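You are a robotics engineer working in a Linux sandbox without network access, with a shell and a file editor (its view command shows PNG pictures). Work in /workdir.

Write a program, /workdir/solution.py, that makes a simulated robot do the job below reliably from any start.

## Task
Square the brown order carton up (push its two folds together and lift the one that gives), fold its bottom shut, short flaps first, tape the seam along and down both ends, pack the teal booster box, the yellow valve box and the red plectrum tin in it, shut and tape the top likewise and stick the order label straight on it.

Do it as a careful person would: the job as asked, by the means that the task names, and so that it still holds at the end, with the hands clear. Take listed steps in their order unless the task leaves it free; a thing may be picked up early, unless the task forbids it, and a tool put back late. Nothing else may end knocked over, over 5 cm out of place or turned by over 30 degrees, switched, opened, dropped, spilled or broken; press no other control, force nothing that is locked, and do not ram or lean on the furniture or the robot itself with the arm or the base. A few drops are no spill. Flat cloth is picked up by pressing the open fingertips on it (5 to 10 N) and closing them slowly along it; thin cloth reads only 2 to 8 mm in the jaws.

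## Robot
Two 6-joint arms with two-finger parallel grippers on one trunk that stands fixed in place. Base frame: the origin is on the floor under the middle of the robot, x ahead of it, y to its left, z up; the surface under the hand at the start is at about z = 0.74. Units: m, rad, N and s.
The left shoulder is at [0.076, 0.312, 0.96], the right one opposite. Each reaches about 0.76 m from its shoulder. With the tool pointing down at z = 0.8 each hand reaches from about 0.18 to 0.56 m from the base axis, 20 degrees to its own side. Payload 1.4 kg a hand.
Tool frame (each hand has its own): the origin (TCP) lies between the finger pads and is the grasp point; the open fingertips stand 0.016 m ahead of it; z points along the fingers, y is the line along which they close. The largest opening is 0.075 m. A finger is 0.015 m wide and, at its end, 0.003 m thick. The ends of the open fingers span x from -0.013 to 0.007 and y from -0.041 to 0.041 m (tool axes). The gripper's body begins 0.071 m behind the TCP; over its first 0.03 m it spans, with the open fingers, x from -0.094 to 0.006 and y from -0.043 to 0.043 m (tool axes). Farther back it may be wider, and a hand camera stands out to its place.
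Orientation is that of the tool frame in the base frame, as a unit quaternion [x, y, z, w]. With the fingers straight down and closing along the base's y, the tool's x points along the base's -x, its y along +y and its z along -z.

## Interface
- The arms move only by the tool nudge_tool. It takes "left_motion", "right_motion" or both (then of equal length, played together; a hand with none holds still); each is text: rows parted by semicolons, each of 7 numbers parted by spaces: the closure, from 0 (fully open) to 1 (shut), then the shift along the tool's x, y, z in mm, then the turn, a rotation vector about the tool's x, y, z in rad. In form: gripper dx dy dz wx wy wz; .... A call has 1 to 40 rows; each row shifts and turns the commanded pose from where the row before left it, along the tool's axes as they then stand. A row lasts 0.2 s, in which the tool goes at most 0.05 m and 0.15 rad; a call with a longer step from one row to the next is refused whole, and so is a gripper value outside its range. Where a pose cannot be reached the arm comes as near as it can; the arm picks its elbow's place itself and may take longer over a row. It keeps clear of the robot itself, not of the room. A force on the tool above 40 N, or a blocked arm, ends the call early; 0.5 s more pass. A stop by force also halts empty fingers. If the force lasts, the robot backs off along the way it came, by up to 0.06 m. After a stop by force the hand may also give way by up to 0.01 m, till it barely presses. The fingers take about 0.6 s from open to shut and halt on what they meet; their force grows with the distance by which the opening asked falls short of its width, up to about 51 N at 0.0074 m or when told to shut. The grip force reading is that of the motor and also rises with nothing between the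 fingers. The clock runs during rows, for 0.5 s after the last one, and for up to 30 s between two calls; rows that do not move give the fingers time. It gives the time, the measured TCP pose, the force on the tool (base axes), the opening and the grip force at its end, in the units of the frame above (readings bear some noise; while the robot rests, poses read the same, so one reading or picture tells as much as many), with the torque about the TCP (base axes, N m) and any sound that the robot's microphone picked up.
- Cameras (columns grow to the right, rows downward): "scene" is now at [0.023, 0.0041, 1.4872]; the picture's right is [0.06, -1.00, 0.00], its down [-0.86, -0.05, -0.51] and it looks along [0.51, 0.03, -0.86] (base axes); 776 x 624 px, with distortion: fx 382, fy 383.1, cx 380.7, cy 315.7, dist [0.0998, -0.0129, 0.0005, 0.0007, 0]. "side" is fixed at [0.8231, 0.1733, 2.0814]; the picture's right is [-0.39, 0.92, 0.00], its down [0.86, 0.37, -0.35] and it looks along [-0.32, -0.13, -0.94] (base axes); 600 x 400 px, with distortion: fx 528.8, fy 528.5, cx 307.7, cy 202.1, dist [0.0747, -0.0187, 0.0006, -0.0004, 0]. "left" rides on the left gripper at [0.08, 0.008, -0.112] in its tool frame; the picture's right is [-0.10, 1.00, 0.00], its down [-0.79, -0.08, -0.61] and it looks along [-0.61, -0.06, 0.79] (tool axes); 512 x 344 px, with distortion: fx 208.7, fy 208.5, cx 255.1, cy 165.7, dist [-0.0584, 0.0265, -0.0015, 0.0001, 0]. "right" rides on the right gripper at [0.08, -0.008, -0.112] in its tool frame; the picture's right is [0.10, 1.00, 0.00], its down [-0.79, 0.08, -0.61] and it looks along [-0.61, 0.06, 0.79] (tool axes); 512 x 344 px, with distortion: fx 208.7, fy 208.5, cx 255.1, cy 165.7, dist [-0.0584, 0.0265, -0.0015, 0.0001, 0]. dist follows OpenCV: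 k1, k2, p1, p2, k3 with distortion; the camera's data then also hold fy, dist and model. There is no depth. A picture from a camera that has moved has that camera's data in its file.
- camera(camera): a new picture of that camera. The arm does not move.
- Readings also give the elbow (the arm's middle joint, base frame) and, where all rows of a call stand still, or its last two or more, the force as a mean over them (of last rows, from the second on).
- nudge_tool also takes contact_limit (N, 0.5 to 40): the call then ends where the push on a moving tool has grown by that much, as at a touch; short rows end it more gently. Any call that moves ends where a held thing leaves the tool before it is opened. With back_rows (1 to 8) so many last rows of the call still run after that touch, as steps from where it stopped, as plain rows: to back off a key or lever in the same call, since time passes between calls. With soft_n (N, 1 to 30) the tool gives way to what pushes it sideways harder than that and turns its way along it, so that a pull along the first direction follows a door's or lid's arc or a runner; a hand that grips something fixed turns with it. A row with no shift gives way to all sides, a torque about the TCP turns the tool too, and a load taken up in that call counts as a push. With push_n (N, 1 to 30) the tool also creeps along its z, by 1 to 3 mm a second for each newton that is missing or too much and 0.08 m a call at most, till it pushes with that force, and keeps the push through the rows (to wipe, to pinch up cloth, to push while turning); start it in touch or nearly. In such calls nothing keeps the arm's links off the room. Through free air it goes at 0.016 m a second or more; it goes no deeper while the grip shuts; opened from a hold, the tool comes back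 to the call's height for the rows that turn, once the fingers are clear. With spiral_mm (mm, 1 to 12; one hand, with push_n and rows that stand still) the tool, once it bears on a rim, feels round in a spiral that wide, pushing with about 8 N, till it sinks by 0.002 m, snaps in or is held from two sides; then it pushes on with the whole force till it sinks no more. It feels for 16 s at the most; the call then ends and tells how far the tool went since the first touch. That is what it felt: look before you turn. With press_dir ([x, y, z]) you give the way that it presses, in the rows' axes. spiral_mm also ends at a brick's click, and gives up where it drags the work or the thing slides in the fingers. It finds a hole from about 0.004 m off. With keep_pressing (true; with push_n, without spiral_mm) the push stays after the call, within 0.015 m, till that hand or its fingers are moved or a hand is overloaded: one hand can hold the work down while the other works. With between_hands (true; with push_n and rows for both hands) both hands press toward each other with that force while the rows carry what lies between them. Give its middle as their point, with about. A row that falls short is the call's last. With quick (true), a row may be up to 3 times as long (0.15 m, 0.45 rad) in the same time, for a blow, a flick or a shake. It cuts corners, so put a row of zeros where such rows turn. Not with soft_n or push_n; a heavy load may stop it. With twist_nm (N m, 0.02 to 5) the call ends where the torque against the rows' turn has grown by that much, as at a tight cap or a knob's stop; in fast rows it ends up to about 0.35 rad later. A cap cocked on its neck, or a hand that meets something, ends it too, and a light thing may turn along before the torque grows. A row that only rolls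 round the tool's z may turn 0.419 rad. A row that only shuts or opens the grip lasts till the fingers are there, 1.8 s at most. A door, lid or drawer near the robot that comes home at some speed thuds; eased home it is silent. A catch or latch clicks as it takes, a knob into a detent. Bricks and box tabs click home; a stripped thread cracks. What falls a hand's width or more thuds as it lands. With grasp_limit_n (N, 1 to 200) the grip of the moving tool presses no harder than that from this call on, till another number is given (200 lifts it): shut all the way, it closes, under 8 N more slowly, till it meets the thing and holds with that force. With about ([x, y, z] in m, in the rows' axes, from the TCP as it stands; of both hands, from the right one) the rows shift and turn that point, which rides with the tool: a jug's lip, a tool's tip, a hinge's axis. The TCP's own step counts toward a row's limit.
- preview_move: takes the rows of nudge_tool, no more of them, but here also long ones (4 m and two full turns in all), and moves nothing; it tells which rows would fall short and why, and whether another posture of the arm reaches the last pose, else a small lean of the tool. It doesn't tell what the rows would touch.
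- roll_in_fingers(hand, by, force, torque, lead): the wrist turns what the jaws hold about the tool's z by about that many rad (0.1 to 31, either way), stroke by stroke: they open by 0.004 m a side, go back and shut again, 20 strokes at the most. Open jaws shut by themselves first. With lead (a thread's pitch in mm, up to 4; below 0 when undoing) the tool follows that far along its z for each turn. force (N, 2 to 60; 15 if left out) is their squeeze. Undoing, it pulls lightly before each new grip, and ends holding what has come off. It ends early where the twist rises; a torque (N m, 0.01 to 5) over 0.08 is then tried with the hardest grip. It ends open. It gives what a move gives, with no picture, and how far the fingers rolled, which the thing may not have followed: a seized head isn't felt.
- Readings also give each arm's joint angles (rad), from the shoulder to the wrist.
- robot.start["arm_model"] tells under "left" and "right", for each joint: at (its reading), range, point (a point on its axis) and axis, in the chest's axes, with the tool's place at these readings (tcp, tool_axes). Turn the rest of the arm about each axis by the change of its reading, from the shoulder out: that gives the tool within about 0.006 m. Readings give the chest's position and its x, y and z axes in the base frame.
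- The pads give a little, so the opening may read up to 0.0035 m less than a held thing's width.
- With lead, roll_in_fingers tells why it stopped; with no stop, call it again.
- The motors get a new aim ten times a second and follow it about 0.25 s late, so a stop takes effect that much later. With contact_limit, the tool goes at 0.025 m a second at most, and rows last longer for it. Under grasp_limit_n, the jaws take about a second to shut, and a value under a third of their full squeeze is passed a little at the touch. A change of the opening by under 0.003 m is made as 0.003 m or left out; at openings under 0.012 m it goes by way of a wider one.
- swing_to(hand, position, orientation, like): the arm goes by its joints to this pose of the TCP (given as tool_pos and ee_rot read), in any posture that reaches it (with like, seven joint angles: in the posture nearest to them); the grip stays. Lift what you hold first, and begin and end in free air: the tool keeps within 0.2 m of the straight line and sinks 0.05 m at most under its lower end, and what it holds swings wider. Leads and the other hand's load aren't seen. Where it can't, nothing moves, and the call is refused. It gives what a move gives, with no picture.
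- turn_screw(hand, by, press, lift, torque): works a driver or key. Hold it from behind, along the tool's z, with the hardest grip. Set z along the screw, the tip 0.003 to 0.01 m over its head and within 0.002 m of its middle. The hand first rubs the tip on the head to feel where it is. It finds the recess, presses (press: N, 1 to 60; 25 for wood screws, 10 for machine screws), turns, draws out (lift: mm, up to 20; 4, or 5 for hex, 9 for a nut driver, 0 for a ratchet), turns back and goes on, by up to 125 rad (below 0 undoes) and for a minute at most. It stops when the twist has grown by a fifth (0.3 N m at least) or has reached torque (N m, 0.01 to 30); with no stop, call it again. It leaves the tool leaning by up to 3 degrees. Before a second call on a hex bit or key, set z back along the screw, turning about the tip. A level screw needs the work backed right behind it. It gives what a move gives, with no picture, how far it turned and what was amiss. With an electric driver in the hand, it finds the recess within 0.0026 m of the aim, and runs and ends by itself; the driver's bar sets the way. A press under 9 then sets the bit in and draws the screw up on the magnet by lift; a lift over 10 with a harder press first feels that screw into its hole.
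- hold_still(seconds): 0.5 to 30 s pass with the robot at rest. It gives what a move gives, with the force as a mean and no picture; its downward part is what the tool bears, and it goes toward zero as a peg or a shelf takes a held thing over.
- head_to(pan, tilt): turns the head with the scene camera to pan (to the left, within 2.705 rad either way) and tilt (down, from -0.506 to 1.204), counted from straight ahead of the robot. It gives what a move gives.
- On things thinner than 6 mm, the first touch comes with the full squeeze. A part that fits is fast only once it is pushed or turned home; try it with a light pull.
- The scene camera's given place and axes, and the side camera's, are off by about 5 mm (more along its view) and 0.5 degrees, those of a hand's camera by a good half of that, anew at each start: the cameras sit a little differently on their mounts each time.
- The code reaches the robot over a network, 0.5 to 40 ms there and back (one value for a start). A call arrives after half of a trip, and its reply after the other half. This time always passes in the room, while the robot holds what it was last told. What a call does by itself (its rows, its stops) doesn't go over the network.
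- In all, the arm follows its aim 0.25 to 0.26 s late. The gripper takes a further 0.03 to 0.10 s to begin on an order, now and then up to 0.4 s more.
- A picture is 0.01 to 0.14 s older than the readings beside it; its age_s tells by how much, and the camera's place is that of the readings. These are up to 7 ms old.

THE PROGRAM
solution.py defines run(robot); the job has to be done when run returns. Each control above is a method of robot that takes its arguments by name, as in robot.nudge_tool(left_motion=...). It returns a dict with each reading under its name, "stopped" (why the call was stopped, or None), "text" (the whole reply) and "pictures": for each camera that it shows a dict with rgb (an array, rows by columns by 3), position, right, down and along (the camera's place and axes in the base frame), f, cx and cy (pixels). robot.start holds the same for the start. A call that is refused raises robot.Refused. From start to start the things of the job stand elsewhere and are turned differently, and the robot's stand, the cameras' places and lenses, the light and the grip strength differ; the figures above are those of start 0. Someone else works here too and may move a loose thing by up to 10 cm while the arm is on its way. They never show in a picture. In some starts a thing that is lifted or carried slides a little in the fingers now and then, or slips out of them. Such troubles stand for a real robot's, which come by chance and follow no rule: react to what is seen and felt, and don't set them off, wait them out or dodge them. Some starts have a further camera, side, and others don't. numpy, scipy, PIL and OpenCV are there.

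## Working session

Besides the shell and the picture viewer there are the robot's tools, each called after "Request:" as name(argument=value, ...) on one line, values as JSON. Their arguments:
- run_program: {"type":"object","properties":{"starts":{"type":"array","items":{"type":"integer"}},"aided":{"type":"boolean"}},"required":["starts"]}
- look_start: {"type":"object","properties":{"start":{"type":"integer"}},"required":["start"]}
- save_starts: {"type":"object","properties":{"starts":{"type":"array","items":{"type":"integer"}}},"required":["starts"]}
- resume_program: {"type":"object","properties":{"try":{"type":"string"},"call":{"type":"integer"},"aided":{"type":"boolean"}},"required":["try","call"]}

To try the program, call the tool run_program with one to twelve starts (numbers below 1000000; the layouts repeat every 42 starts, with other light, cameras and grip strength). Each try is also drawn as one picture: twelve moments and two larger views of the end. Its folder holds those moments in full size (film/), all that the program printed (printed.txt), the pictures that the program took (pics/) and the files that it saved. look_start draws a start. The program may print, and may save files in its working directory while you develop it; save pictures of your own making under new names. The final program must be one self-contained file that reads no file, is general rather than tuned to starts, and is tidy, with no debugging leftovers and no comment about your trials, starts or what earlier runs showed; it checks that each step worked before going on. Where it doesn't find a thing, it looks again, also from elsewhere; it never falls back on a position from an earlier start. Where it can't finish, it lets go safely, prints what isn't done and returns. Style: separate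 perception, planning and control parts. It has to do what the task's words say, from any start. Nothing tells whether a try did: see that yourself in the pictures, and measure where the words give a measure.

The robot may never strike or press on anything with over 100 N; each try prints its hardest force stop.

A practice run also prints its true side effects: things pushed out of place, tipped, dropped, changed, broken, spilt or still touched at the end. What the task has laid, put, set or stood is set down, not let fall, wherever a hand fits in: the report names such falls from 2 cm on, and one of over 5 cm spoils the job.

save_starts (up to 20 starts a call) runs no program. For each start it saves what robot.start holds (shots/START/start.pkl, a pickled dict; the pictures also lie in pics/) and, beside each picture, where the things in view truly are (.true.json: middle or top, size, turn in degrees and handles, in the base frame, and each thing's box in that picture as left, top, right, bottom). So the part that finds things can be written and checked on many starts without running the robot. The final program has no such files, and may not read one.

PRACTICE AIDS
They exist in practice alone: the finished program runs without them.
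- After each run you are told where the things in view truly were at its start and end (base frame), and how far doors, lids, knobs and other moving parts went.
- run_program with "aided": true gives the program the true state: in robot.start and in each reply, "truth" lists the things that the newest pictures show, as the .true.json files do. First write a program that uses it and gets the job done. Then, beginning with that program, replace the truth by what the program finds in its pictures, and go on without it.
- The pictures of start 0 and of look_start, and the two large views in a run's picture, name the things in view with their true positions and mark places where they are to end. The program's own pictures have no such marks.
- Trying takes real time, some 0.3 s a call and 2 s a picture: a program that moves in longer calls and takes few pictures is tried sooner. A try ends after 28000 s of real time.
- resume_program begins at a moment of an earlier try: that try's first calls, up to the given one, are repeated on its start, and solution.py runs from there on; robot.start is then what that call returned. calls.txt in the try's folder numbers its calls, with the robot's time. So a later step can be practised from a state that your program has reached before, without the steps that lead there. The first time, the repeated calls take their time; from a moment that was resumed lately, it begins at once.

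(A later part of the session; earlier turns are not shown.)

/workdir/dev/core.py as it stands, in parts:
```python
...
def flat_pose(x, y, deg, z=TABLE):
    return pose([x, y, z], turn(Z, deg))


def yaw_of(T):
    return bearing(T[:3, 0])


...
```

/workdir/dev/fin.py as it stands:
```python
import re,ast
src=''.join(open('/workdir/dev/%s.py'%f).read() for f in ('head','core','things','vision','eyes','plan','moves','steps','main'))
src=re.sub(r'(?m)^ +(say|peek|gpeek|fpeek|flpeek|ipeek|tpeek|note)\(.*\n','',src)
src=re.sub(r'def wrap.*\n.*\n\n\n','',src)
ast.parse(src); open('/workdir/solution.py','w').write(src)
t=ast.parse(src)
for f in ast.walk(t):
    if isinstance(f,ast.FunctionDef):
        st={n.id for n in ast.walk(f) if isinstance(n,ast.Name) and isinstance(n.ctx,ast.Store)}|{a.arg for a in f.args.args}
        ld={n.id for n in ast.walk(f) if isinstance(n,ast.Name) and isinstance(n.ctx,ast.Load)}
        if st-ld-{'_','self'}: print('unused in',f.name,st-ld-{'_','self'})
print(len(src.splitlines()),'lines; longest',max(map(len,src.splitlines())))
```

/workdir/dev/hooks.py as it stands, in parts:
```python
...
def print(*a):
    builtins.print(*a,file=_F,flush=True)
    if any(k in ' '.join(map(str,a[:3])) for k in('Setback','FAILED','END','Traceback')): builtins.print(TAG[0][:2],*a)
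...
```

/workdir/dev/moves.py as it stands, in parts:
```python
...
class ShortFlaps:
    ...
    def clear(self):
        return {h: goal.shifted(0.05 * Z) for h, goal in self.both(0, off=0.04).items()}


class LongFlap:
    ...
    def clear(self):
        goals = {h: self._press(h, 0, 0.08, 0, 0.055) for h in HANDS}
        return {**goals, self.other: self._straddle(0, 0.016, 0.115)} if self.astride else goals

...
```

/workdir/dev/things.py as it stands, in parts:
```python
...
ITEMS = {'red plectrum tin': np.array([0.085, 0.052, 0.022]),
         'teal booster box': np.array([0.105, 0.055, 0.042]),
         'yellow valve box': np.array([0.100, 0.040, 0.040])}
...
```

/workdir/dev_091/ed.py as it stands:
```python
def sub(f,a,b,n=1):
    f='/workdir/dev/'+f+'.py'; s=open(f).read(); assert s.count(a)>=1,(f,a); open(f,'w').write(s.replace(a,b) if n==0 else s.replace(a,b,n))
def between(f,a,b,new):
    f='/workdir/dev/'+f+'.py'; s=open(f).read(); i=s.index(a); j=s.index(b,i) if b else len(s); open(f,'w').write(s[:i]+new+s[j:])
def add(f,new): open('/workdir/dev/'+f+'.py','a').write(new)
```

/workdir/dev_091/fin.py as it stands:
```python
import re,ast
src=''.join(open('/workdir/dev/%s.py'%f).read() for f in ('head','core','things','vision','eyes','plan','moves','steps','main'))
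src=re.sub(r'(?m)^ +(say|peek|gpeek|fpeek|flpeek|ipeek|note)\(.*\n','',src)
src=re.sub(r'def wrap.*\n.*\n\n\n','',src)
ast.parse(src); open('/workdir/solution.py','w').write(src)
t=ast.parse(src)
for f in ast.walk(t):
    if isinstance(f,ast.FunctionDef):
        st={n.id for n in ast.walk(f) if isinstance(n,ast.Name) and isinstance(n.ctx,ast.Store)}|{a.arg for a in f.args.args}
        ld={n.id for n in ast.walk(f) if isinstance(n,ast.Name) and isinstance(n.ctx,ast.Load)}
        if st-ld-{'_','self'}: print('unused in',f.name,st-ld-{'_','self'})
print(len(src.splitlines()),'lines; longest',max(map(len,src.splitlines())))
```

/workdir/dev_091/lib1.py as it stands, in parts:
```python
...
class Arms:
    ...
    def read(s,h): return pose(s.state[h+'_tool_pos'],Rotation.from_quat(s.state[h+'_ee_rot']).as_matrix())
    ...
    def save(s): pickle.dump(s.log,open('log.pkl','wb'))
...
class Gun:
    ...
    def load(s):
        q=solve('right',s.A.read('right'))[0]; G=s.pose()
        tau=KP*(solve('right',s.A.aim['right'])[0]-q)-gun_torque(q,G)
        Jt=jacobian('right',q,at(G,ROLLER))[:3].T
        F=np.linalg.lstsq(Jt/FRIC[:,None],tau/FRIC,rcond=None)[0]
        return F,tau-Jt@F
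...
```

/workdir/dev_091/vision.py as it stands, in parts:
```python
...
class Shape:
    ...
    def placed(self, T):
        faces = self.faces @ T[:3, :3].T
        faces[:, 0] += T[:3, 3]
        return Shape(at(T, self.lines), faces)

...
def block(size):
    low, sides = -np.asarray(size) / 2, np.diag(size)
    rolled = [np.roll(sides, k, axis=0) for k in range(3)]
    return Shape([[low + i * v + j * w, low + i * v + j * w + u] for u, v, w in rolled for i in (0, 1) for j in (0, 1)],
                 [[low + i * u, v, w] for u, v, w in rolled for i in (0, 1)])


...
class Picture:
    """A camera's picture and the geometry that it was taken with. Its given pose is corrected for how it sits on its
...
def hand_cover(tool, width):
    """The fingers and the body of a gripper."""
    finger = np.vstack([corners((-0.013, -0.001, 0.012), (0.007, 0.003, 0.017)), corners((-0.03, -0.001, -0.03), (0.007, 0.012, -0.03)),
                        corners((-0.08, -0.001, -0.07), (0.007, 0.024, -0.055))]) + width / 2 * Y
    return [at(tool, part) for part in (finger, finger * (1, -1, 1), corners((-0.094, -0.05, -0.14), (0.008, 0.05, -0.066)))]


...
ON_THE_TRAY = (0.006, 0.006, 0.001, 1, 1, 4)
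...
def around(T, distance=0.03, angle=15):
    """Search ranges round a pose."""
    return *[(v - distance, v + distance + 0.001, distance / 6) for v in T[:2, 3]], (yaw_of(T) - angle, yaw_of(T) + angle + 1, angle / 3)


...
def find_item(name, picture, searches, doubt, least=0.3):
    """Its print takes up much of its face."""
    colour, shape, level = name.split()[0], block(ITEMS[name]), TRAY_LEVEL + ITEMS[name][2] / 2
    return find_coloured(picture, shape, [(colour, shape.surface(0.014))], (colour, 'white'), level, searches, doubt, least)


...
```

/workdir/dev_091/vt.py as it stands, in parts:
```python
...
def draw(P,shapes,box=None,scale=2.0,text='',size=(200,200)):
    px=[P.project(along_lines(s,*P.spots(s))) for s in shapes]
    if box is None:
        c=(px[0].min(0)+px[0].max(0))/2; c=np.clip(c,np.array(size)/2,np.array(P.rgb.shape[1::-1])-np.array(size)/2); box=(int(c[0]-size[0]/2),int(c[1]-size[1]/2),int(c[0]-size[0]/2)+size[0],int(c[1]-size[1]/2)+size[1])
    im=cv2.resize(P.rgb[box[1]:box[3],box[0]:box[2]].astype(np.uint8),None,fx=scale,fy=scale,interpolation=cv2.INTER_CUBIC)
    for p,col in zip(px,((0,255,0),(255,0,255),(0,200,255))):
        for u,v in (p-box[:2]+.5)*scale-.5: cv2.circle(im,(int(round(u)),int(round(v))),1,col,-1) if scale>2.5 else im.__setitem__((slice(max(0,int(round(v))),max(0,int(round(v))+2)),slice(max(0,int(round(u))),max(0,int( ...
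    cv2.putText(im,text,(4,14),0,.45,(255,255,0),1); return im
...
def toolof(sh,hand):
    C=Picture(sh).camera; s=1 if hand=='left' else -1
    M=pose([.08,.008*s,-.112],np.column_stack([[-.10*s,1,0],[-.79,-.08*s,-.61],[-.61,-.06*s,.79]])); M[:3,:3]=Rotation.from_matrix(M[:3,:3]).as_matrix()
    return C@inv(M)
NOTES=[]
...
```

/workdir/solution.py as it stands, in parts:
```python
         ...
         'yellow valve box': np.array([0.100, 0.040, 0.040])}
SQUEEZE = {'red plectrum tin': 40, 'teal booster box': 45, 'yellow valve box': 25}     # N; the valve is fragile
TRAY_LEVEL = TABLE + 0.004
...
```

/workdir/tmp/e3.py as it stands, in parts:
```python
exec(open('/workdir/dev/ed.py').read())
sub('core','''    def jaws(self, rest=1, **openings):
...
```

```bash
cd /workdir && sed -n 125,170p runs/092_start1003/detail.txt | cut -c1-220; ls runs/092_start1003; python3 - <<'E'
import pickle
L=pickle.load(open('runs/092_start1003/log.pkl','rb'))
print(type(L),len(L))
e=L[-1]; print(type(e), e.keys() if isinstance(e,dict) else [type(x) for x in e])
E
```

```text
   [ 20 153] 566.5 L [0 2 2] [ 0 -5  0] R [2 0 3] [ 1 10 -1]
   [ 40 132] 568.1 L [ 1  0 -3] [ 0 -4  1] R [ 2 -3 -2] [0 7 0]
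   [ 58 105] 569.9 L [ 1 -1  5] [ 0 -4  0] R [ 4 -3 -1] [-1  9  0]
   > overturning_carton 580.4 [401  -8] -25 2 0.7956411799976635 [0.04 0.15] [0.11 0.13] 50.052 0.796 7.738 0.474
   > carton 580.4 [401  -8] -25 3 0 0 0 err [ 6 -1] -0.0 90  sup 0.83
7:packing the teal booster box 580.4 real 944
   > item 580.4 [404 301 765] -90 err [1 1 0] 0 0.9
   packing [ 0.401 -0.008] -25.0489 0 (np.int64(1), np.int64(-6), np.int64(0)) 0.5465
   > item 580.4 [404 302 765] -91 err [1 2 0] -1 0.909
   packing [ 0.401 -0.008] -24.9819 0 (np.int64(1), np.int64(-9), np.int64(0)) 0.5625
   > item_at_hand 605.8 [403 299 765] -90 err [ 0 -1  0] 0 0.676 0.677 0.676
   T 608.0 [0.403, 0.3, 0.765] 0 plan [-2  1  0] tips [27 41  2] [ 26 -34   2] [0.485, 0.3, 0.746] grip 0.0 [2 0 3]
   T 609.6 [0.405, 0.301, 0.765] 0 plan [-1  0  0] tips [28 27  0] [ 26 -28   0] [0.485, 0.3, 0.746] grip 42.0 [1 1 2]
   teal booster box width 0.0547 tilt 0 (np.int64(1), np.int64(-9), np.int64(0)) [0.001 0.001 0.002]
  ! 612.0 stopped in row 5 (left hand): the held thing left the tool; the commanded pose is now the measured one
Setback at 612 s: stopped in row 5 (left hand): the held thing left the tool; the commanded pose is now the measured one.
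   lost aim left (np.float64(0.0009459731845124434), np.float64(0.5840403001568973))
   > item 623.8 [412 293 765] -90 err [2 0 0] -1 0.955
   packing [ 0.401 -0.008] -25.0487 0 (np.int64(1), np.int64(-3), np.int64(0)) 0.197
   packing [ 0.401 -0.008] -25.0237 0 (np.int64(1), np.int64(-3), np.int64(0)) 0.1842
   > item_at_hand 644.2 [411 293 763] -89 err [ 1  0 -2] 0 0.678 0.677 0.677
   T 646.5 [0.41, 0.293, 0.765] 0 plan [0 2 0] tips [29 39  0] [ 28 -36   0] [0.485, 0.3, 0.746] grip 0.0 [-1  2  1]
   T 648.1 [0.412, 0.293, 0.765] 0 plan [0 0 0] tips [29 27 -1] [ 28 -28  -1] [0.485, 0.3, 0.746] grip 43.5 [0 1 1]
   teal booster box width 0.0547 tilt 0 (np.int64(1), np.int64(-3), np.int64(0)) [-0.     0.001  0.001]
  ! 650.5 stopped in row 5 (left hand): the held thing left the tool; the commanded pose is now the measured one
Setback at 650 s: stopped in row 5 (left hand): the held thing left the tool; the commanded pose is now the measured one.
   lost aim left (np.float64(0.0026572638029452246), np.float64(0.6858126856708724))
   > carton 662.3 [402  -8] -25 3 3 0 0 err [ 5 -1] -0.1 90  sup 0.83
   > item 662.3 [417 284 765] -86 err [ 4  2 -4] 2 0.937
   packing [ 0.402 -0.008] -25.057 0 (np.int64(1), np.int64(0), np.int64(0)) 0.0006
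   > carton 662.3 [401  -8] -25 3 0 0 0 err [ 6 -1] 0.0 90  sup 0.84
   packing [ 0.401 -0.008] -24.9899 0 (np.int64(1), np.int64(0), np.int64(0)) 0.0
   > item_at_hand 682.7 [413 281 765] -89 err [ 0 -1 -4] -1 0.62 0.622 0.62
   T 685.1 [0.413, 0.282, 0.769] 4 plan [-2  4 -4] tips [29 38 -8] [ 32 -36  -7] [0.485, 0.3, 0.746] grip 0.0 [-4 -2 -3]
   T 686.7 [0.414, 0.283, 0.769] 4 plan [-1  3 -4] tips [31 27 -8] [ 32 -28  -8] [0.485, 0.3, 0.746] grip 41.7 [-4 -2 -3]
   teal booster box width 0.0552 tilt 0 (np.int64(1), np.int64(0), np.int64(0)) [-0.004 -0.002 -0.003]
   down 699.3 [0.374, -0.079, 0.792] 155.0 90 bb=90 fb=90 lb=90 lw=88 rb=92 miss [-1 -1 -1] [0 0 0] F [0 1 0] [0 0 0]
   > item_is_inside 702.1 True 0.602
      teal booster box [-28.  32.  28.] -2 4 [0.744, 0.792]
      order label [286. -37.  75.] -70 0 [0.814, 0.816]
8:packing the yellow valve box 708.2 real 1147
   > item 708.2 [487 300 764] -91 err [1 0 0] -1 0.922
   packing [ 0.401 -0.008] -24.6837 0 (np.int64(1), np.int64(-3), np.int64(0)) 0.0625
   > carton 708.2 [402  -8] -25 3 3 0 0 err [ 5 -1] 0.3 90  sup 0.84
   > item 708.2 [487 301 764] -91 err [1 1 0] -1 0.935
   packing [ 0.402 -0.008] -24.735 0 (np.int64(1), np.int64(-3), np.int64(0)) 0.0625
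calls.txt
detail.txt
film
film.png
log.pkl
pics
printed.txt
solution.py
<class 'list'> 353
<class 'dict'> dict_keys(['t', 'index', 'snap'])
```

```bash
cd /workdir && grep -n "def item_at_hand" -A16 dev/eyes.py; grep -n "def item\b\|def item(" -A14 dev/eyes.py; grep -n "def find_item" -A40 dev/vision.py; grep -n "item_at_hand\|Setback" runs/092_start1007/detail.txt | cut -c1-200
```

```text
148:    def item_at_hand(self, name, expected):
149-        """From so near, glare may whiten half of it."""
150-        return self._at_hand('left', functools.partial(find_item, name, least=-0.2), expected, ON_THE_TRAY)
151-
152-    def item_is_inside(self, name, C):
153-        picture, cell = self.look('left'), 0.005
154-        floor = at(C, level_grid(np.arange(-0.1, 0.1, cell), np.arange(-0.065, 0.066, cell), 0.035))
155-        area = (picture.sample(picture.colour(name.split()[0]) * picture.free, floor) > 0).sum() * cell ** 2
156-        note(area / ITEMS[name][:2].prod())
157-        return area > 0.15 * ITEMS[name][:2].prod()
158-
159-    # ---------------------------------------------------------------- the label
160-    def label(self):
161-        return self._find('order label', lambda picture: find_label(picture, [(*ANYWHERE, (-70, 71, 10))], FROM_THE_HEAD))
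162-
163-    def label_at_hand(self, expected):
164-        return self._at_hand('right', find_label, expected, FROM_THE_HAND)
142:    def item(self, name, gun, *carton):
143-        """Outside the carton. The gun is left out too, for its red."""
144-        cover = [at(gun, corners((-0.07, -0.03, -0.03), (0.19, 0.09, 0.03)))]
145-        cover += [at(C, corners((-END, -FLANK, 0), (END, FLANK, UPRIGHT + FLAP))) for C in carton]
146-        return self._find(name, lambda picture: find_item(name, picture, [(*ANYWHERE, (-90, 90, 15))], FROM_THE_HEAD), cover)
147-
148-    def item_at_hand(self, name, expected):
149-        """From so near, glare may whiten half of it."""
150-        return self._at_hand('left', functools.partial(find_item, name, least=-0.2), expected, ON_THE_TRAY)
151-
152-    def item_is_inside(self, name, C):
153-        picture, cell = self.look('left'), 0.005
154-        floor = at(C, level_grid(np.arange(-0.1, 0.1, cell), np.arange(-0.065, 0.066, cell), 0.035))
155-        area = (picture.sample(picture.colour(name.split()[0]) * picture.free, floor) > 0).sum() * cell ** 2
156-        note(area / ITEMS[name][:2].prod())
469:def find_item(name, picture, searches, doubt, least=0.3):
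470-    """Its print takes up much of its face."""
471-    colour, shape, level = name.split()[0], block(ITEMS[name]), TRAY_LEVEL + ITEMS[name][2] / 2
472-    return find_coloured(picture, shape, [(colour, shape.surface(0.014))], (colour, 'white'), level, searches, doubt, least)
473-
474-
475-def find_table_edge(picture):
476-    """How far ahead the table begins."""
477-    xs = np.arange(0.14, 0.42, 0.002)
478-    light = np.log(picture.sample(picture.rgb, level_grid(xs, np.arange(-0.45, 0.25, 0.004), TABLE))[..., 0] + 10)
479-    return xs[last_step(light)] - 0.004
480-
481-
482-def find_table_end(picture, edge, within):
483-    """Where the table ends on the right."""
484-    ys = np.arange(within - 0.25, within, 0.002)
485-    light = np.log(picture.sample(picture.rgb, level_grid(np.arange(edge + 0.02, edge + 0.2, 0.004), ys, TABLE))[..., 0] + 10)
486-    return ys[last_step(light.T)] - 0.004
487-
488-
489-def last_step(light):
490-    """The last row at which all the columns get much lighter."""
491-    steps = np.median(light[6:] - light[:-6], axis=1)
492-    return 3 + np.flatnonzero(steps > 0.5 * steps.max())[-1]
493-
494-
495-def find_clutter(picture, edge):
496-    """Points round whatever stands on the table and is less brown than it."""
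497-    xs, ys = np.arange(edge + 0.015, 0.75, 0.004), np.arange(-0.33, 0.40, 0.004)
498-    colours = cv2.blur(picture.sample(picture.rgb, level_grid(xs, ys, TABLE)), (3, 3))
499-    blueness = (colours[..., 2] + 3) / (colours[..., 0] + 3)
500-    other = (blueness > 1.45 * np.percentile(blueness, 30)).astype(np.uint8)
501-    other = cv2.morphologyEx(other, cv2.MORPH_OPEN, np.ones((3, 3), np.uint8))
502-    rows, columns = np.nonzero(other - cv2.erode(other, np.ones((3, 3), np.uint8)))
503-    return np.column_stack([xs[rows], ys[columns]])
141:   > item_at_hand 662.4 [467 312 764] -60 err [-3  1 -1] 0 0.374 0.293 0.373
157:   > item_at_hand 733.8 [541 354 764] -62 err [-1  3  0] -2 0.927 0.975 0.925
173:   > item_at_hand FAILED the thing is not there [-0.386]
174:Setback at 795 s: the thing is not there.
177:   > item_at_hand FAILED the thing is not there [-0.381]
178:Setback at 826 s: the thing is not there.
183:   > item_at_hand 854.2 [569 374 753] -60 err [ 2 -1 -2] -1 0.661 0.66 0.659
```

```bash
cd /workdir && ls runs/092_start1007/pics | grep left | tail -12; sed -n 160,186p runs/092_start1007/detail.txt | cut -c1-200; grep -n "def _at_hand" -A14 dev/eyes.py; grep -n "def find_coloured" -A26 dev/vision.py
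```

```text
646_left.json
646_left.png
663_left.json
663_left.png
666_left.json
666_left.png
669_left.json
669_left.png
686_left.json
686_left.png
687_left.json
687_left.png
   yellow valve box width 0.0405 tilt 0 (np.int64(1), np.int64(3), np.int64(6)) [0.001 0.001 0.002]
   down 751.3 [0.472, -0.001, 0.792] 170.0 90 bb=90 fb=90 lb=93 lw=89 rb=90 miss [0 3 3] [-2 -4  9] F [ 0  0 -2] [ 1  0 -5]
   > item_is_inside 754.4 True 0.931
      teal booster box [-24.  35.  28.] -4 4 [0.744, 0.792]
      yellow valve box [-49. -46.  27.] 4 0 [0.747, 0.787]
9:packing the red plectrum tin 760.1 real 1231
   > carton 760.1 [483  71] -12 3 0 0 0 err [ 4 -1] 0.2 90  sup 0.82
   > item 760.1 [617 394 755] -61 err [4 2 0] -1 0.908
   packing [0.483 0.071] -11.8363 25 (np.int64(-1), np.int64(18), np.int64(-21)) 2.6266
   drawn 775.0 [0.471, -0.004, 0.792] 168.0 90 bb=90 lb=93 miss [7 6 4] [-2 -4  9] F [-2 -2 -3] [ 1  0 -5]
   > item 780.7 [568 376 755] -59 err [1 1 0] 0 0.848
   packing [0.483 0.071] -11.8363 25 (np.int64(-1), np.int64(12), np.int64(-6)) 1.9117
   packing [0.483 0.071] -11.8719 25 (np.int64(-1), np.int64(12), np.int64(-6)) 1.8592
   > item_at_hand FAILED the thing is not there [-0.386]
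Setback at 795 s: the thing is not there.
   packing [0.483 0.071] -11.8838 25 (np.int64(-1), np.int64(12), np.int64(-6)) 1.8723
   packing [0.483 0.071] -11.917 25 (np.int64(-1), np.int64(12), np.int64(-6)) 1.9141
   > item_at_hand FAILED the thing is not there [-0.381]
Setback at 826 s: the thing is not there.
   > carton 837.1 [484  71] -12 3 3 0 0 err [ 3 -1] 0.0 90  sup 0.81
   packing [0.484 0.071] -11.9905 25 (np.int64(-1), np.int64(12), np.int64(-6)) 1.867
   > carton 837.1 [483  71] -12 3 0 0 0 err [ 4 -1] 0.1 90  sup 0.82
   packing [0.483 0.071] -11.895 25 (np.int64(1), np.int64(24), np.int64(18)) 1.9156
   > item_at_hand 854.2 [569 374 753] -60 err [ 2 -1 -2] -1 0.661 0.66 0.659
   T 856.5 [0.567, 0.375, 0.755] 0 plan [0 1 0] tips [-14  42  16] [-14 -30  -8] [0.541, 0.351, 0.746] grip 0.1 [0 0 7]
   T 858.5 [0.574, 0.377, 0.755] 0 plan [-2 -6  0] tips [-17  26  11] [-14 -26  -7] [0.542, 0.351, 0.746] grip 34.4 [2 1 5]
   red plectrum tin width 0.0543 tilt 25 (np.int64(1), np.int64(24), np.int64(18)) [0.002 0.001 0.005]
41:    def _at_hand(self, hand, finder, expected, doubt):
42-        """A thing before a hand: where it is expected, or wherever it has been moved to."""
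43-        picture = self.look(hand)
44-        found = finder(picture, [around(expected, 0.018, 9), around(expected, 0.12, 45)], doubt)
45-        return finder(picture, [around(found, 0.018, 9)], doubt)
46-
47-    def calibrate_head(self):
48-        self._head()
49-        self.mounts['scene'] = find_mount(Picture(self._shot('scene')))
50-
51-    def sight(self, hand):
52-        """A hand camera's picture with the pose that it is read to have."""
53-        reading = self.arms.reading(hand)
54-        return Picture(self._shot(hand), cover=hand_cover(reading, self.arms.width(hand))), reading
55-
447:def find_coloured(picture, shape, tops, outline, level, searches, doubt, least=0.45):
448-    """The pose of a thing, first by the colours of its top, then by its outline. Each search gives the ranges of x, y
449-    and yaw; a later one has to find a clearly better match."""
450-    patches, match, found = [(picture.colour(name), points) for name, points in tops], least, None
451-    for ranges in searches:
452-        with contextlib.suppress(Failed):
453-            T = picture.adjust(shape, picture.search(patches, level, *ranges), doubt, picture.colour(*outline))
454-            note(picture.share(patches, T))
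455-            if picture.share(patches, T) > match:
456-                match, found = picture.share(patches, T) + 0.15, T
457-    check(found is not None, 'the thing is not there')
458-    return flat_pose(*found[:2, 3], yaw_of(found), found[2, 3])
459-
460-
461-def find_gun(picture, searches, doubt):
462-    return find_coloured(picture, GUN, GUN_TOPS, ('red', 'orange'), GUN_LEVEL, searches, doubt)
463-
464-
465-def find_label(picture, searches, doubt):
466-    return find_coloured(picture, LABEL_SHAPE, LABEL_TOPS, ('white',), LABEL_LEVEL, searches, doubt)
467-
468-
469-def find_item(name, picture, searches, doubt, least=0.3):
470-    """Its print takes up much of its face."""
471-    colour, shape, level = name.split()[0], block(ITEMS[name]), TRAY_LEVEL + ITEMS[name][2] / 2
472-    return find_coloured(picture, shape, [(colour, shape.surface(0.014))], (colour, 'white'), level, searches, doubt, least)
473-
```

```bash
cd /workdir && python3 - <<'E'
from PIL import Image
ims=[Image.open(f'runs/092_start1007/pics/{n}_left.png') for n in (646,663,666,669)]
W,H=ims[0].size
s=Image.new('RGB',(2*W,2*H))
for i,m in enumerate(ims): s.paste(m,((i%2)*W,(i//2)*H))
s.save('tmp/a.png')
E
ls runs/092_start1007/pics | grep left | tail -30 | grep png | tr '\n' ' '
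```

```text
526_left.png 543_left.png 544_left.png 580_left.png 583_left.png 586_left.png 603_left.png 604_left.png 629_left.png 646_left.png 663_left.png 666_left.png 669_left.png 686_left.png 687_left.png 
```

View /workdir/tmp/a.png

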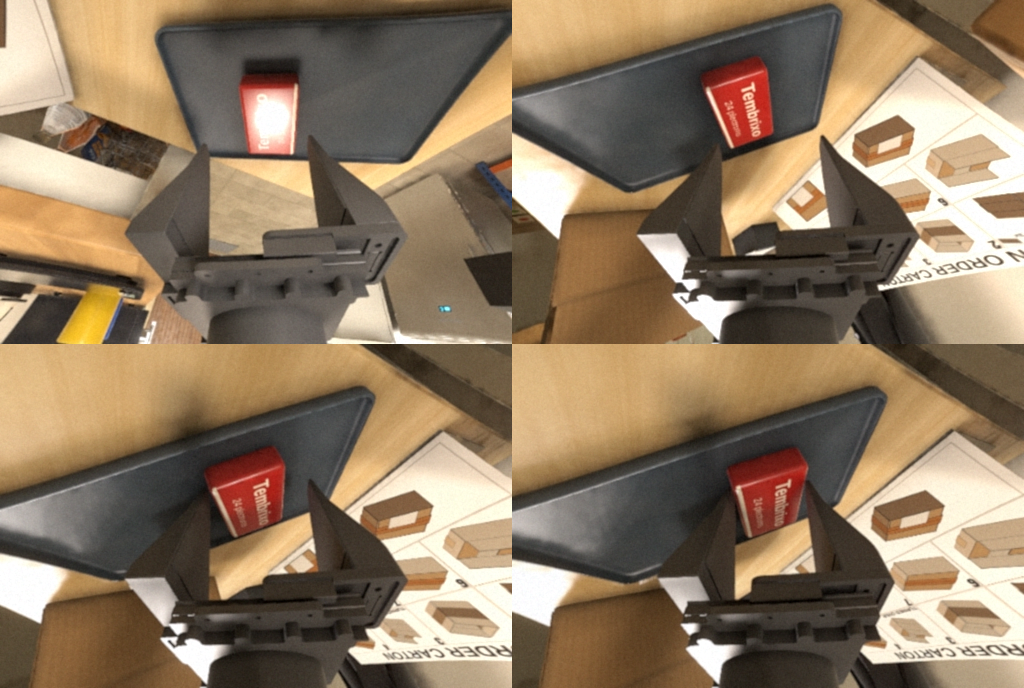

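```bash
cd /workdir && cat dev/vt.py; sed -n 1,40p dev/eyes.py; grep -n "^ON_THE_TRAY\|^FROM_THE_HAND" dev/*.py
```

```text
import sys,json,glob,pickle,time
exec(''.join(open('/workdir/dev/'+f+'.py').read() for f in ('core','things','vision')))
np.set_printoptions(precision=3,suppress=True,linewidth=200)
def alltruth(s):
    T={}
    for f in glob.glob('/workdir/shots/%d/pics/*.true.json'%s): T.update({t['name'].replace('brown order carton','C'):t for t in list(json.load(open(f)).values())[-1]})
    return T
def shot(s,cam='scene'): return pickle.load(open('/workdir/shots/%d/start.pkl'%s,'rb'))['pictures'][cam]
def looks(pattern):
    for f in sorted(glob.glob('/workdir/runs/%s/log.pkl'%pattern)):
        for l in pickle.load(open(f,'rb')):
            if 'shot' in l:
                if np.ndim(l['shot']['rgb'])<3: l['shot']['rgb']=cv2.imdecode(l['shot']['rgb'],1)
                l['run']=f.split('/')[-2]; yield l
def sheet(ims,cols,out='/workdir/tmp/a.png'):
    H=max(i.shape[0] for i in ims);W=max(i.shape[1] for i in ims); o=np.zeros((-(-len(ims)//cols)*H,cols*W,3),np.uint8)
    for k,i in enumerate(ims): o[k//cols*H:k//cols*H+i.shape[0],k%cols*W:k%cols*W+i.shape[1]]=i if i.ndim==3 else i[...,None]
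    cv2.imwrite(out,o[...,::-1])
def draw(P,shapes,box=None,scale=2.0,text='',size=(200,200)):
    px=[P.project(along_lines(s,*P.spots(s))) for s in shapes]
    if box is None:
        c=(px[0].min(0)+px[0].max(0))/2; c=np.clip(c,np.array(size)/2,np.array(P.rgb.shape[1::-1])-np.array(size)/2); box=(int(c[0]-size[0]/2),int(c[1]-size[1]/2),int(c[0]-size[0]/2)+size[0],int(c[1]-size[1]/2)+size[1])
    im=cv2.resize(P.rgb[box[1]:box[3],box[0]:box[2]].astype(np.uint8),None,fx=scale,fy=scale,interpolation=cv2.INTER_CUBIC)
    for p,col in zip(px,((0,255,0),(255,0,255),(0,200,255))):
        for u,v in (p-box[:2]+.5)*scale-.5: cv2.circle(im,(int(round(u)),int(round(v))),1,col,-1) if scale>2.5 else im.__setitem__((slice(max(0,int(round(v))),max(0,int(round(v))+2)),slice(max(0,int(round(u))),max(0,int(round(u))+2))),col)
    cv2.putText(im,text,(4,14),0,.45,(255,255,0),1); return im
from PIL import Image
def runpic(p):
    f=glob.glob('/workdir/runs/'+p)[0]; d=json.load(open(f.replace('.png','.json'))); d['rgb']=np.array(Image.open(f).convert('RGB')); return d
def toolof(sh,hand):
    C=Picture(sh).camera; s=1 if hand=='left' else -1
    M=pose([.08,.008*s,-.112],np.column_stack([[-.10*s,1,0],[-.79,-.08*s,-.61],[-.61,-.06*s,.79]])); M[:3,:3]=Rotation.from_matrix(M[:3,:3]).as_matrix()
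    return C@inv(M)
NOTES=[]
def note(*a): NOTES.append(a)
import os
def pics(run,cam='scene'):
    d='/workdir/runs/'+run
    ts=[float(c.split()[1]) for c in open(d+'/calls.txt') if c[0].isdigit() and c.split()[3]=='camera']
    fs=sorted([f for f in glob.glob(d+'/pics/*.png') if not os.path.basename(f).startswith('000_')],key=lambda f:int(os.path.basename(f).split('_')[0]))
    return [(t,f) for t,f in zip(ts,fs) if cam in f]
def load(f):
    j=json.load(open(f[:-3]+'json')); j['rgb']=cv2.imread(f)[...,::-1].copy(); return j
def picture_at(run,t):
    P=pics(run); return Picture(load([f for tt,f in P if tt>=t][0]),find_mount(Picture(load(P[0][1]))))


class Eyes:
    """Takes pictures and finds the things in them."""
    TILT = 1.13

    def __init__(self, robot, arms):
        self.robot, self.arms = robot, arms
        self.mounts, self.last = dict.fromkeys(('scene', 'side', *HANDS), np.eye(4)), None

    def _shot(self, camera):
        return self.robot.camera(camera=camera)['pictures'][camera]

    def _head(self, pan=0.0, tilt=TILT):
        self.robot.head_to(pan=pan, tilt=tilt)

    def look(self, camera='scene', cover=()):
        arms, shot = self.arms, self._shot(camera)
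        if camera in HANDS:
            tool = arms.pose(camera)
            return Picture(shot, self.mounts[camera], hand_cover(tool, arms.width(camera)), tool @ inv(arms.reading(camera)))
        return Picture(shot, self.mounts[camera], [*cover, *(part for h in HANDS for part in arm_cover(h, arms.pose(h), arms.width(h)))])

    def _views(self, cover):
        yield self.look(cover=cover)
        for pan in (0.35, -0.35):
            self._head(pan, 0.95)
            picture = self.look(cover=cover)
            self._head()
            yield picture
        with contextlib.suppress(self.robot.Refused, KeyError):
            yield self.look('side', cover)

    def _find(self, what, finder, cover=()):
        """Looks again, and from elsewhere, for as long as the finder fails."""
        for picture in self._views(cover):
            with contextlib.suppress(Failed):
                return finder(picture)
        raise Failed('the %s is not to be seen' % what)

dev/vision.py:437:FROM_THE_HAND = (0.006, 0.006, 0.006, 2.5, 2.5, 4)
dev/vision.py:438:ON_THE_TRAY = (0.006, 0.006, 0.001, 1, 1, 4)
```

```bash
cd /workdir && cat > tmp/t40.py <<'E'
exec(open('/workdir/dev/vt.py').read())
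exec(open('/workdir/dev/eyes.py').read().split('class Eyes')[0])
ims=[]
for n in (629,646):
    sh=load(f'/workdir/runs/092_start1007/pics/{n}_left.png'); P=Picture(sh,cover=hand_cover(toolof(sh,'left'),0.075))
    for dx,dy in ((0,0),(0.008,-0.008),(-0.008,0.008),(0.05,0.02)):
        ex=flat_pose(0.568+dx,0.376+dy,-59,0.755); NOTES.clear()
        try:
            T=find_item('red plectrum tin',P,[around(ex,0.018,9),around(ex,0.12,45)],ON_THE_TRAY,least=-0.6)
            T=find_item('red plectrum tin',P,[around(T,0.018,9)],ON_THE_TRAY,least=-0.6)
            print(n,dx,dy,T[:3,3],yaw_of(T),NOTES)
            ims.append(draw(P,[block(ITEMS['red plectrum tin']).placed(T)] if hasattr(block(ITEMS['red plectrum tin']),'placed') else [],box=(180,30,380,200))) if 0 else None
        except Failed as e: print(n,dx,dy,'fail',NOTES)
E
python3 tmp/t40.py
```

```text
629 0 0 [0.562 0.376 0.754] -61.039180150764636 [(np.float32(-0.390468),), (np.float32(-0.39630577),)]
629 0.008 -0.008 [0.562 0.376 0.754] -61.039180150764636 [(np.float32(-0.390468),), (np.float32(-0.39630577),)]
629 -0.008 0.008 [0.562 0.376 0.754] -61.039180150764636 [(np.float32(-0.390468),), (np.float32(-0.39630577),)]
629 0.05 0.02 fail [(np.float32(-0.738858),)]
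646 0 0 [0.562 0.376 0.755] -62.81775769617074 [(np.float32(-0.40193942),), (np.float32(-0.40237495),)]
646 0.008 -0.008 [0.562 0.376 0.755] -62.81775769617074 [(np.float32(-0.40193942),), (np.float32(-0.40237495),)]
646 -0.008 0.008 [0.562 0.376 0.755] -62.81775769617074 [(np.float32(-0.40193942),), (np.float32(-0.40237495),)]
646 0.05 0.02 fail [(np.float32(-0.736541),)]
```

```bash
cd /workdir && python3 - <<'E'
exec(open('/workdir/dev/ed.py').read())
sub('things',"SQUEEZE = {'red plectrum tin': 40, 'teal booster box': 45, 'yellow valve box': 25}     # N; the valve is fragile","SQUEEZE = {'red plectrum tin': 200, 'teal booster box': 200, 'yellow valve box': 30}     # N at the most; the valve is fragile")
sub('eyes','''glare may whiten half of it."""''','''glare may whiten most of it."""''')
sub('eyes','least=-0.2','least=-0.55')
E
python3 dev/fin.py && python3 dev/lint.py && python3 dev/smoke.py 2>&1 | tail -8; cp solution.py tmp/final_093.py; rm -rf dev_093; cp -r dev dev_093; wc -l solution.py
```

```text
2418 lines; longest 151
unknown attrs set()
unused [] []
check: the carton did not swing right round
check: the carton could not be brought to its place
check: the hand missed the teal booster box
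check: the hand missed the yellow valve box
check: the label was moved
check: the hand has caught the feeder
The carton is packed, taped and labelled.
done 56
2418 solution.py
```

Request:
run_program(starts=[1012,1013,1014,1015,1016,1017,1018,1019,1020,1021,1022,1023])

```text
start 1012: the program ran to its end; ended at 1906 s after 1558 calls; force stops 0; side effects: none; picture: runs/093_start1012/film.png
truly, at the start (base frame, m): brown order carton middle [0.437, -0.125, 0.742], turned -111.0 degrees; teal booster box middle [0.583, 0.112, 0.765], turned 76.0 degrees; brown order carton inside top [0.395, -0.109, 0.818], turned -111.0 degrees; yellow valve box middle [0.503, 0.132, 0.764], turned 76.0 degrees; red plectrum tin middle [0.424, 0.153, 0.755], turned 76.0 degrees; order label middle [0.681, -0.318, 0.815], turned -55.0 degrees; brown order carton back bottom flap middle [0.299, -0.233, 0.751], turned to 0.0 degrees (shut 90.0, open 0.0); brown order carton back wall middle [0.382, -0.265, 0.751], turned to 178.0 degrees (shut 90.0, open 0.0); brown order carton right bottom flap middle [0.29, -0.267, 0.744], turned to -0.0 degrees (shut 90.0, open 0.0); brown order carton left bottom flap middle [0.37, -0.062, 0.748], turned to 0.0 degrees (shut 90.0, open 0.0); order tray middle [0.504, 0.132, 0.746], turned 76.0 degrees; brown order carton front bottom flap middle [0.354, -0.093, 0.742], turned to 0.0 degrees (shut 90.0, open 0.0); brown order carton back top flap middle [0.465, -0.297, 0.751], turned to 0.0 degrees (shut 90.0, open 0.0); brown order carton left wall middle [0.449, -0.093, 0.748], turned to 2.0 degrees (shut 90.0, open 0.0); brown order carton front top flap middle [0.519, -0.157, 0.742], turned to 0.0 degrees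 (shut 90.0, open 0.0); brown order carton left top flap middle [0.529, -0.123, 0.748], turned to 0.0 degrees (shut 90.0, open 0.0)
truly, at the end (base frame, m): brown order carton middle [0.499, -0.195, 0.792], turned 178.0 degrees; teal booster box middle [0.458, -0.088, 0.768], turned -179.0 degrees; brown order carton inside top [0.502, -0.118, 0.748], turned 178.0 degrees; yellow valve box middle [0.442, -0.159, 0.767], turned -177.0 degrees; red plectrum tin middle [0.566, -0.154, 0.758], turned 1.0 degrees; order label middle [0.498, -0.144, 0.845], turned -92.0 degrees; kitchen scale tare button middle [0.544, 0.445, 0.899], slid to -0.0 (shut 0.0, open 0.002); red tape gun middle [0.499, -0.492, 0.769], turned 1.0 degrees; cress seedling middle [0.25, -0.82, 0.913], turned 80.0 degrees; brown order carton right top flap middle [0.427, -0.115, 0.839], turned to 89.9 degrees (shut 90.0, open 0.0); brown order carton right wall middle [0.389, -0.114, 0.792], turned to 89.2 degrees (shut 90.0, open 0.0); kitchen scale middle [0.63, 0.5, 0.889], turned -90.0 degrees; brown order carton front top flap middle [0.5, -0.156, 0.843], turned to 90.2 degrees (shut 90.0, open 0.0)
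truly, parts that move: brown order carton back bottom flap turns from 90 (shut) to 0 (open) degrees: 0 at the start, -23.3 to 90.6 on the way, 90 at the end; brown order carton back wall turns from 90 (shut) to 0 (open) degrees: 178 at the start, 45 to 178 on the way, 90.8 at the end; brown order carton right bottom flap turns from 90 (shut) to 0 (open) degrees: -0 at the start, -0 to 160.9 on the way, 89.7 at the end; brown order carton left bottom flap turns from 90 (shut) to 0 (open) degrees: 0 at the start, 0 to 152.6 on the way, 89.7 at the end; brown order carton front bottom flap turns from 90 (shut) to 0 (open) degrees: 0 at the start, -0.6 to 90.6 on the way, 90 at the end; brown order carton back top flap turns from 90 (shut) to 0 (open) degrees: 0 at the start, -4.1 to 90.3 on the way, 90.1 at the end; brown order carton left wall turns from 90 (shut) to 0 (open) degrees: 2 at the start, 2 to 135 on the way, 89.2 at the end; brown order carton front top flap turns from 90 (shut) to 0 (open) degrees: 0 at the start, -1.6 to 90.4 on the way, 90.2 at the end
Setback at 1156 s: the tape does not cover the seam.
Setback at 1276 s: the tape does not cover the seam.
Setback at 1398 s: the tape does not cover the seam.
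Setback at 1522 s: the tape does not cover the seam.
Setback at 1647 s: the tape does not cover the seam.
The carton is packed, taped and labelled.

start 1013: the program ran to its end; ended at 1164 s after 849 calls; force stops 0; side effects: none; picture: runs/093_start1013/film.png
truly, at the start (base frame, m): brown order carton middle [0.485, 0.036, 0.742], turned -120.0 degrees; teal booster box middle [0.56, 0.342, 0.765], turned 95.0 degrees; brown order carton inside top [0.446, 0.058, 0.818], turned -120.0 degrees; yellow valve box middle [0.477, 0.335, 0.764], turned 95.0 degrees; red plectrum tin middle [0.395, 0.328, 0.755], turned 95.0 degrees; order label middle [0.651, -0.176, 0.815], turned -87.0 degrees; cress seedling middle [0.25, -0.67, 0.913], turned 80.0 degrees; brown order carton left bottom flap middle [0.429, 0.109, 0.748], turned to 0.0 degrees (shut 90.0, open 0.0); order tray middle [0.478, 0.335, 0.746], turned 95.0 degrees; brown order carton front bottom flap middle [0.408, 0.081, 0.742], turned to 0.0 degrees (shut 90.0, open 0.0); red tape gun middle [0.51, -0.327, 0.769], turned -2.0 degrees; brown order carton left wall middle [0.502, 0.067, 0.748], turned to 2.0 degrees (shut 90.0, open 0.0); brown order carton right top flap middle [0.466, -0.167, 0.744], turned to -0.0 degrees (shut 90.0, open 0.0); brown order carton right wall middle [0.392, -0.124, 0.744], turned to 2.0 degrees (shut 90.0, open 0.0); brown order carton back bottom flap middle [0.333, -0.049, 0.751], turned to 0.0 degrees (shut 90.0, open 0.0); brown order carton right bottom flap middle [0.319, -0.081, 0.744], turned to -0.0 degrees (shut 90.0, open 0.0)
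truly, at the end (base frame, m): brown order carton middle [0.414, -0.039, 0.792], turned 169.0 degrees; teal booster box middle [0.405, 0.078, 0.767], turned 169.0 degrees; brown order carton inside top [0.429, 0.036, 0.748], turned 169.0 degrees; yellow valve box middle [0.372, 0.003, 0.767], turned 173.0 degrees; red plectrum tin middle [0.485, -0.009, 0.758], turned -9.0 degrees; order label middle [0.424, 0.006, 0.845], turned -101.0 degrees; cress seedling middle [0.25, -0.67, 0.913], turned 80.0 degrees; moisture meter middle [-0.081, -0.668, 0.873], turned 170.0 degrees; kitchen scale tare button middle [0.544, 0.595, 0.899], slid to -0.0 (shut 0.0, open 0.002); order tray middle [0.478, 0.335, 0.746], turned 95.0 degrees; red tape gun middle [0.503, -0.328, 0.769], turned -3.0 degrees; heated propagator warmth selector middle [0.45, -0.771, 0.894], turned to 0.0 degrees (shut 0.0, open 150.0); brown order carton right top flap middle [0.354, 0.053, 0.839], turned to 89.9 degrees (shut 90.0, open 0.0)
truly, parts that move: brown order carton left bottom flap turns from 90 (shut) to 0 (open) degrees: 0 at the start, 0 to 156.9 on the way, 89.7 at the end; brown order carton front bottom flap turns from 90 (shut) to 0 (open) degrees: 0 at the start, -0.6 to 90.4 on the way, 90 at the end; brown order carton left wall turns from 90 (shut) to 0 (open) degrees: 2 at the start, 2 to 135 on the way, 87.5 at the end; brown order carton right top flap turns from 90 (shut) to 0 (open) degrees: -0 at the start, -1.2 to 129.9 on the way, 89.9 at the end; brown order carton right wall turns from 90 (shut) to 0 (open) degrees: 2 at the start, 2 to 92.2 on the way, 87.5 at the end; brown order carton back bottom flap turns from 90 (shut) to 0 (open) degrees: 0 at the start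, -13.3 to 90.4 on the way, 90 at the end; brown order carton right bottom flap turns from 90 (shut) to 0 (open) degrees: -0 at the start, -0 to 151.7 on the way, 89.7 at the end; kitchen scale tare button slides from 0 (shut) to 2 (open) mm: -0 at the start, -0 to -0 on the way, -0 at the end
The carton is packed, taped and labelled.

start 1014: the program ran to its end; ended at 1132 s after 839 calls; force stops 0; side effects: none; picture: runs/093_start1014/film.png
truly, at the start (base frame, m): brown order carton middle [0.42, 0.006, 0.742], turned -96.0 degrees; teal booster box middle [0.353, 0.25, 0.765], turned -90.0 degrees; brown order carton inside top [0.376, 0.011, 0.818], turned -96.0 degrees; yellow valve box middle [0.436, 0.25, 0.764], turned -90.0 degrees; red plectrum tin middle [0.518, 0.25, 0.755], turned -90.0 degrees; order label middle [0.656, -0.179, 0.815], turned -101.0 degrees; brown order carton back bottom flap middle [0.316, -0.134, 0.751], turned to 0.0 degrees (shut 90.0, open 0.0); brown order carton back wall middle [0.404, -0.143, 0.751], turned to 178.0 degrees (shut 90.0, open 0.0); brown order carton front bottom flap middle [0.332, 0.015, 0.742], turned to 0.0 degrees (shut 90.0, open 0.0); brown order carton left bottom flap middle [0.339, 0.05, 0.748], turned to 0.0 degrees (shut 90.0, open 0.0); kitchen scale tare button middle [0.494, 0.545, 0.899], slid to -0.0 (shut 0.0, open 0.002); brown order carton left wall middle [0.424, 0.041, 0.748], turned to 2.0 degrees (shut 90.0, open 0.0); brown order carton back top flap middle [0.493, -0.152, 0.751], turned to 0.0 degrees (shut 90.0, open 0.0); brown order carton front top flap middle [0.508, -0.003, 0.742], turned to 0.0 degrees (shut 90.0, open 0.0); brown order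 carton left top flap middle [0.508, 0.032, 0.748], turned to 0.0 degrees (shut 90.0, open 0.0); kitchen scale middle [0.58, 0.6, 0.889], turned -90.0 degrees
truly, at the end (base frame, m): brown order carton middle [0.436, -0.021, 0.792], turned 170.0 degrees; teal booster box middle [0.428, 0.096, 0.767], turned -6.0 degrees; brown order carton inside top [0.449, 0.054, 0.748], turned 170.0 degrees; yellow valve box middle [0.394, 0.017, 0.767], turned -5.0 degrees; red plectrum tin middle [0.507, 0.007, 0.758], turned 172.0 degrees; order label middle [0.44, 0.028, 0.845], turned -100.0 degrees; cress seedling middle [0.2, -0.72, 0.913], turned 80.0 degrees; kitchen scale tare button middle [0.494, 0.545, 0.899], slid to -0.0 (shut 0.0, open 0.002); red tape gun middle [0.452, -0.381, 0.769], turned 0.0 degrees; order tray middle [0.435, 0.25, 0.746], turned -90.0 degrees; kitchen scale middle [0.58, 0.6, 0.889], turned -90.0 degrees; heated propagator warmth selector middle [0.4, -0.821, 0.894], turned to 0.0 degrees (shut 0.0, open 150.0); brown order carton right top flap middle [0.374, 0.069, 0.839], turned to 89.8 degrees (shut 90.0, open 0.0); brown order carton right wall middle [0.336, 0.074, 0.792], turned to 87.4 degrees (shut 90.0, open 0.0)
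truly, parts that move: brown order carton back bottom flap turns from 90 (shut) to 0 (open) degrees: 0 at the start, -13.6 to 90.5 on the way, 90 at the end; brown order carton back wall turns from 90 (shut) to 0 (open) degrees: 178 at the start, 45 to 178 on the way, 92.6 at the end; brown order carton front bottom flap turns from 90 (shut) to 0 (open) degrees: 0 at the start, -0.8 to 90.4 on the way, 90 at the end; brown order carton left bottom flap turns from 90 (shut) to 0 (open) degrees: 0 at the start, 0 to 153.6 on the way, 89.7 at the end; kitchen scale tare button slides from 0 (shut) to 2 (open) mm: -0 at the start, -0 to -0 on the way, -0 at the end; brown order carton left wall turns from 90 (shut) to 0 (open) degrees: 2 at the start, 2 to 135 on the way, 87.4 at the end; brown order carton back top flap turns from 90 (shut) to 0 (open) degrees: 0 at the start, -0.8 to 90.3 on the way, 90.1 at the end; brown order carton front top flap turns from 90 (shut) to 0 (open) degrees: 0 at the start, -1.3 to 90.3 on the way, 90.1 at the end
The carton is packed, taped and labelled.

start 1015: the program ran to its end; ended at 1252 s after 934 calls; force stops 0; side effects: none; picture: runs/093_start1015/film.png
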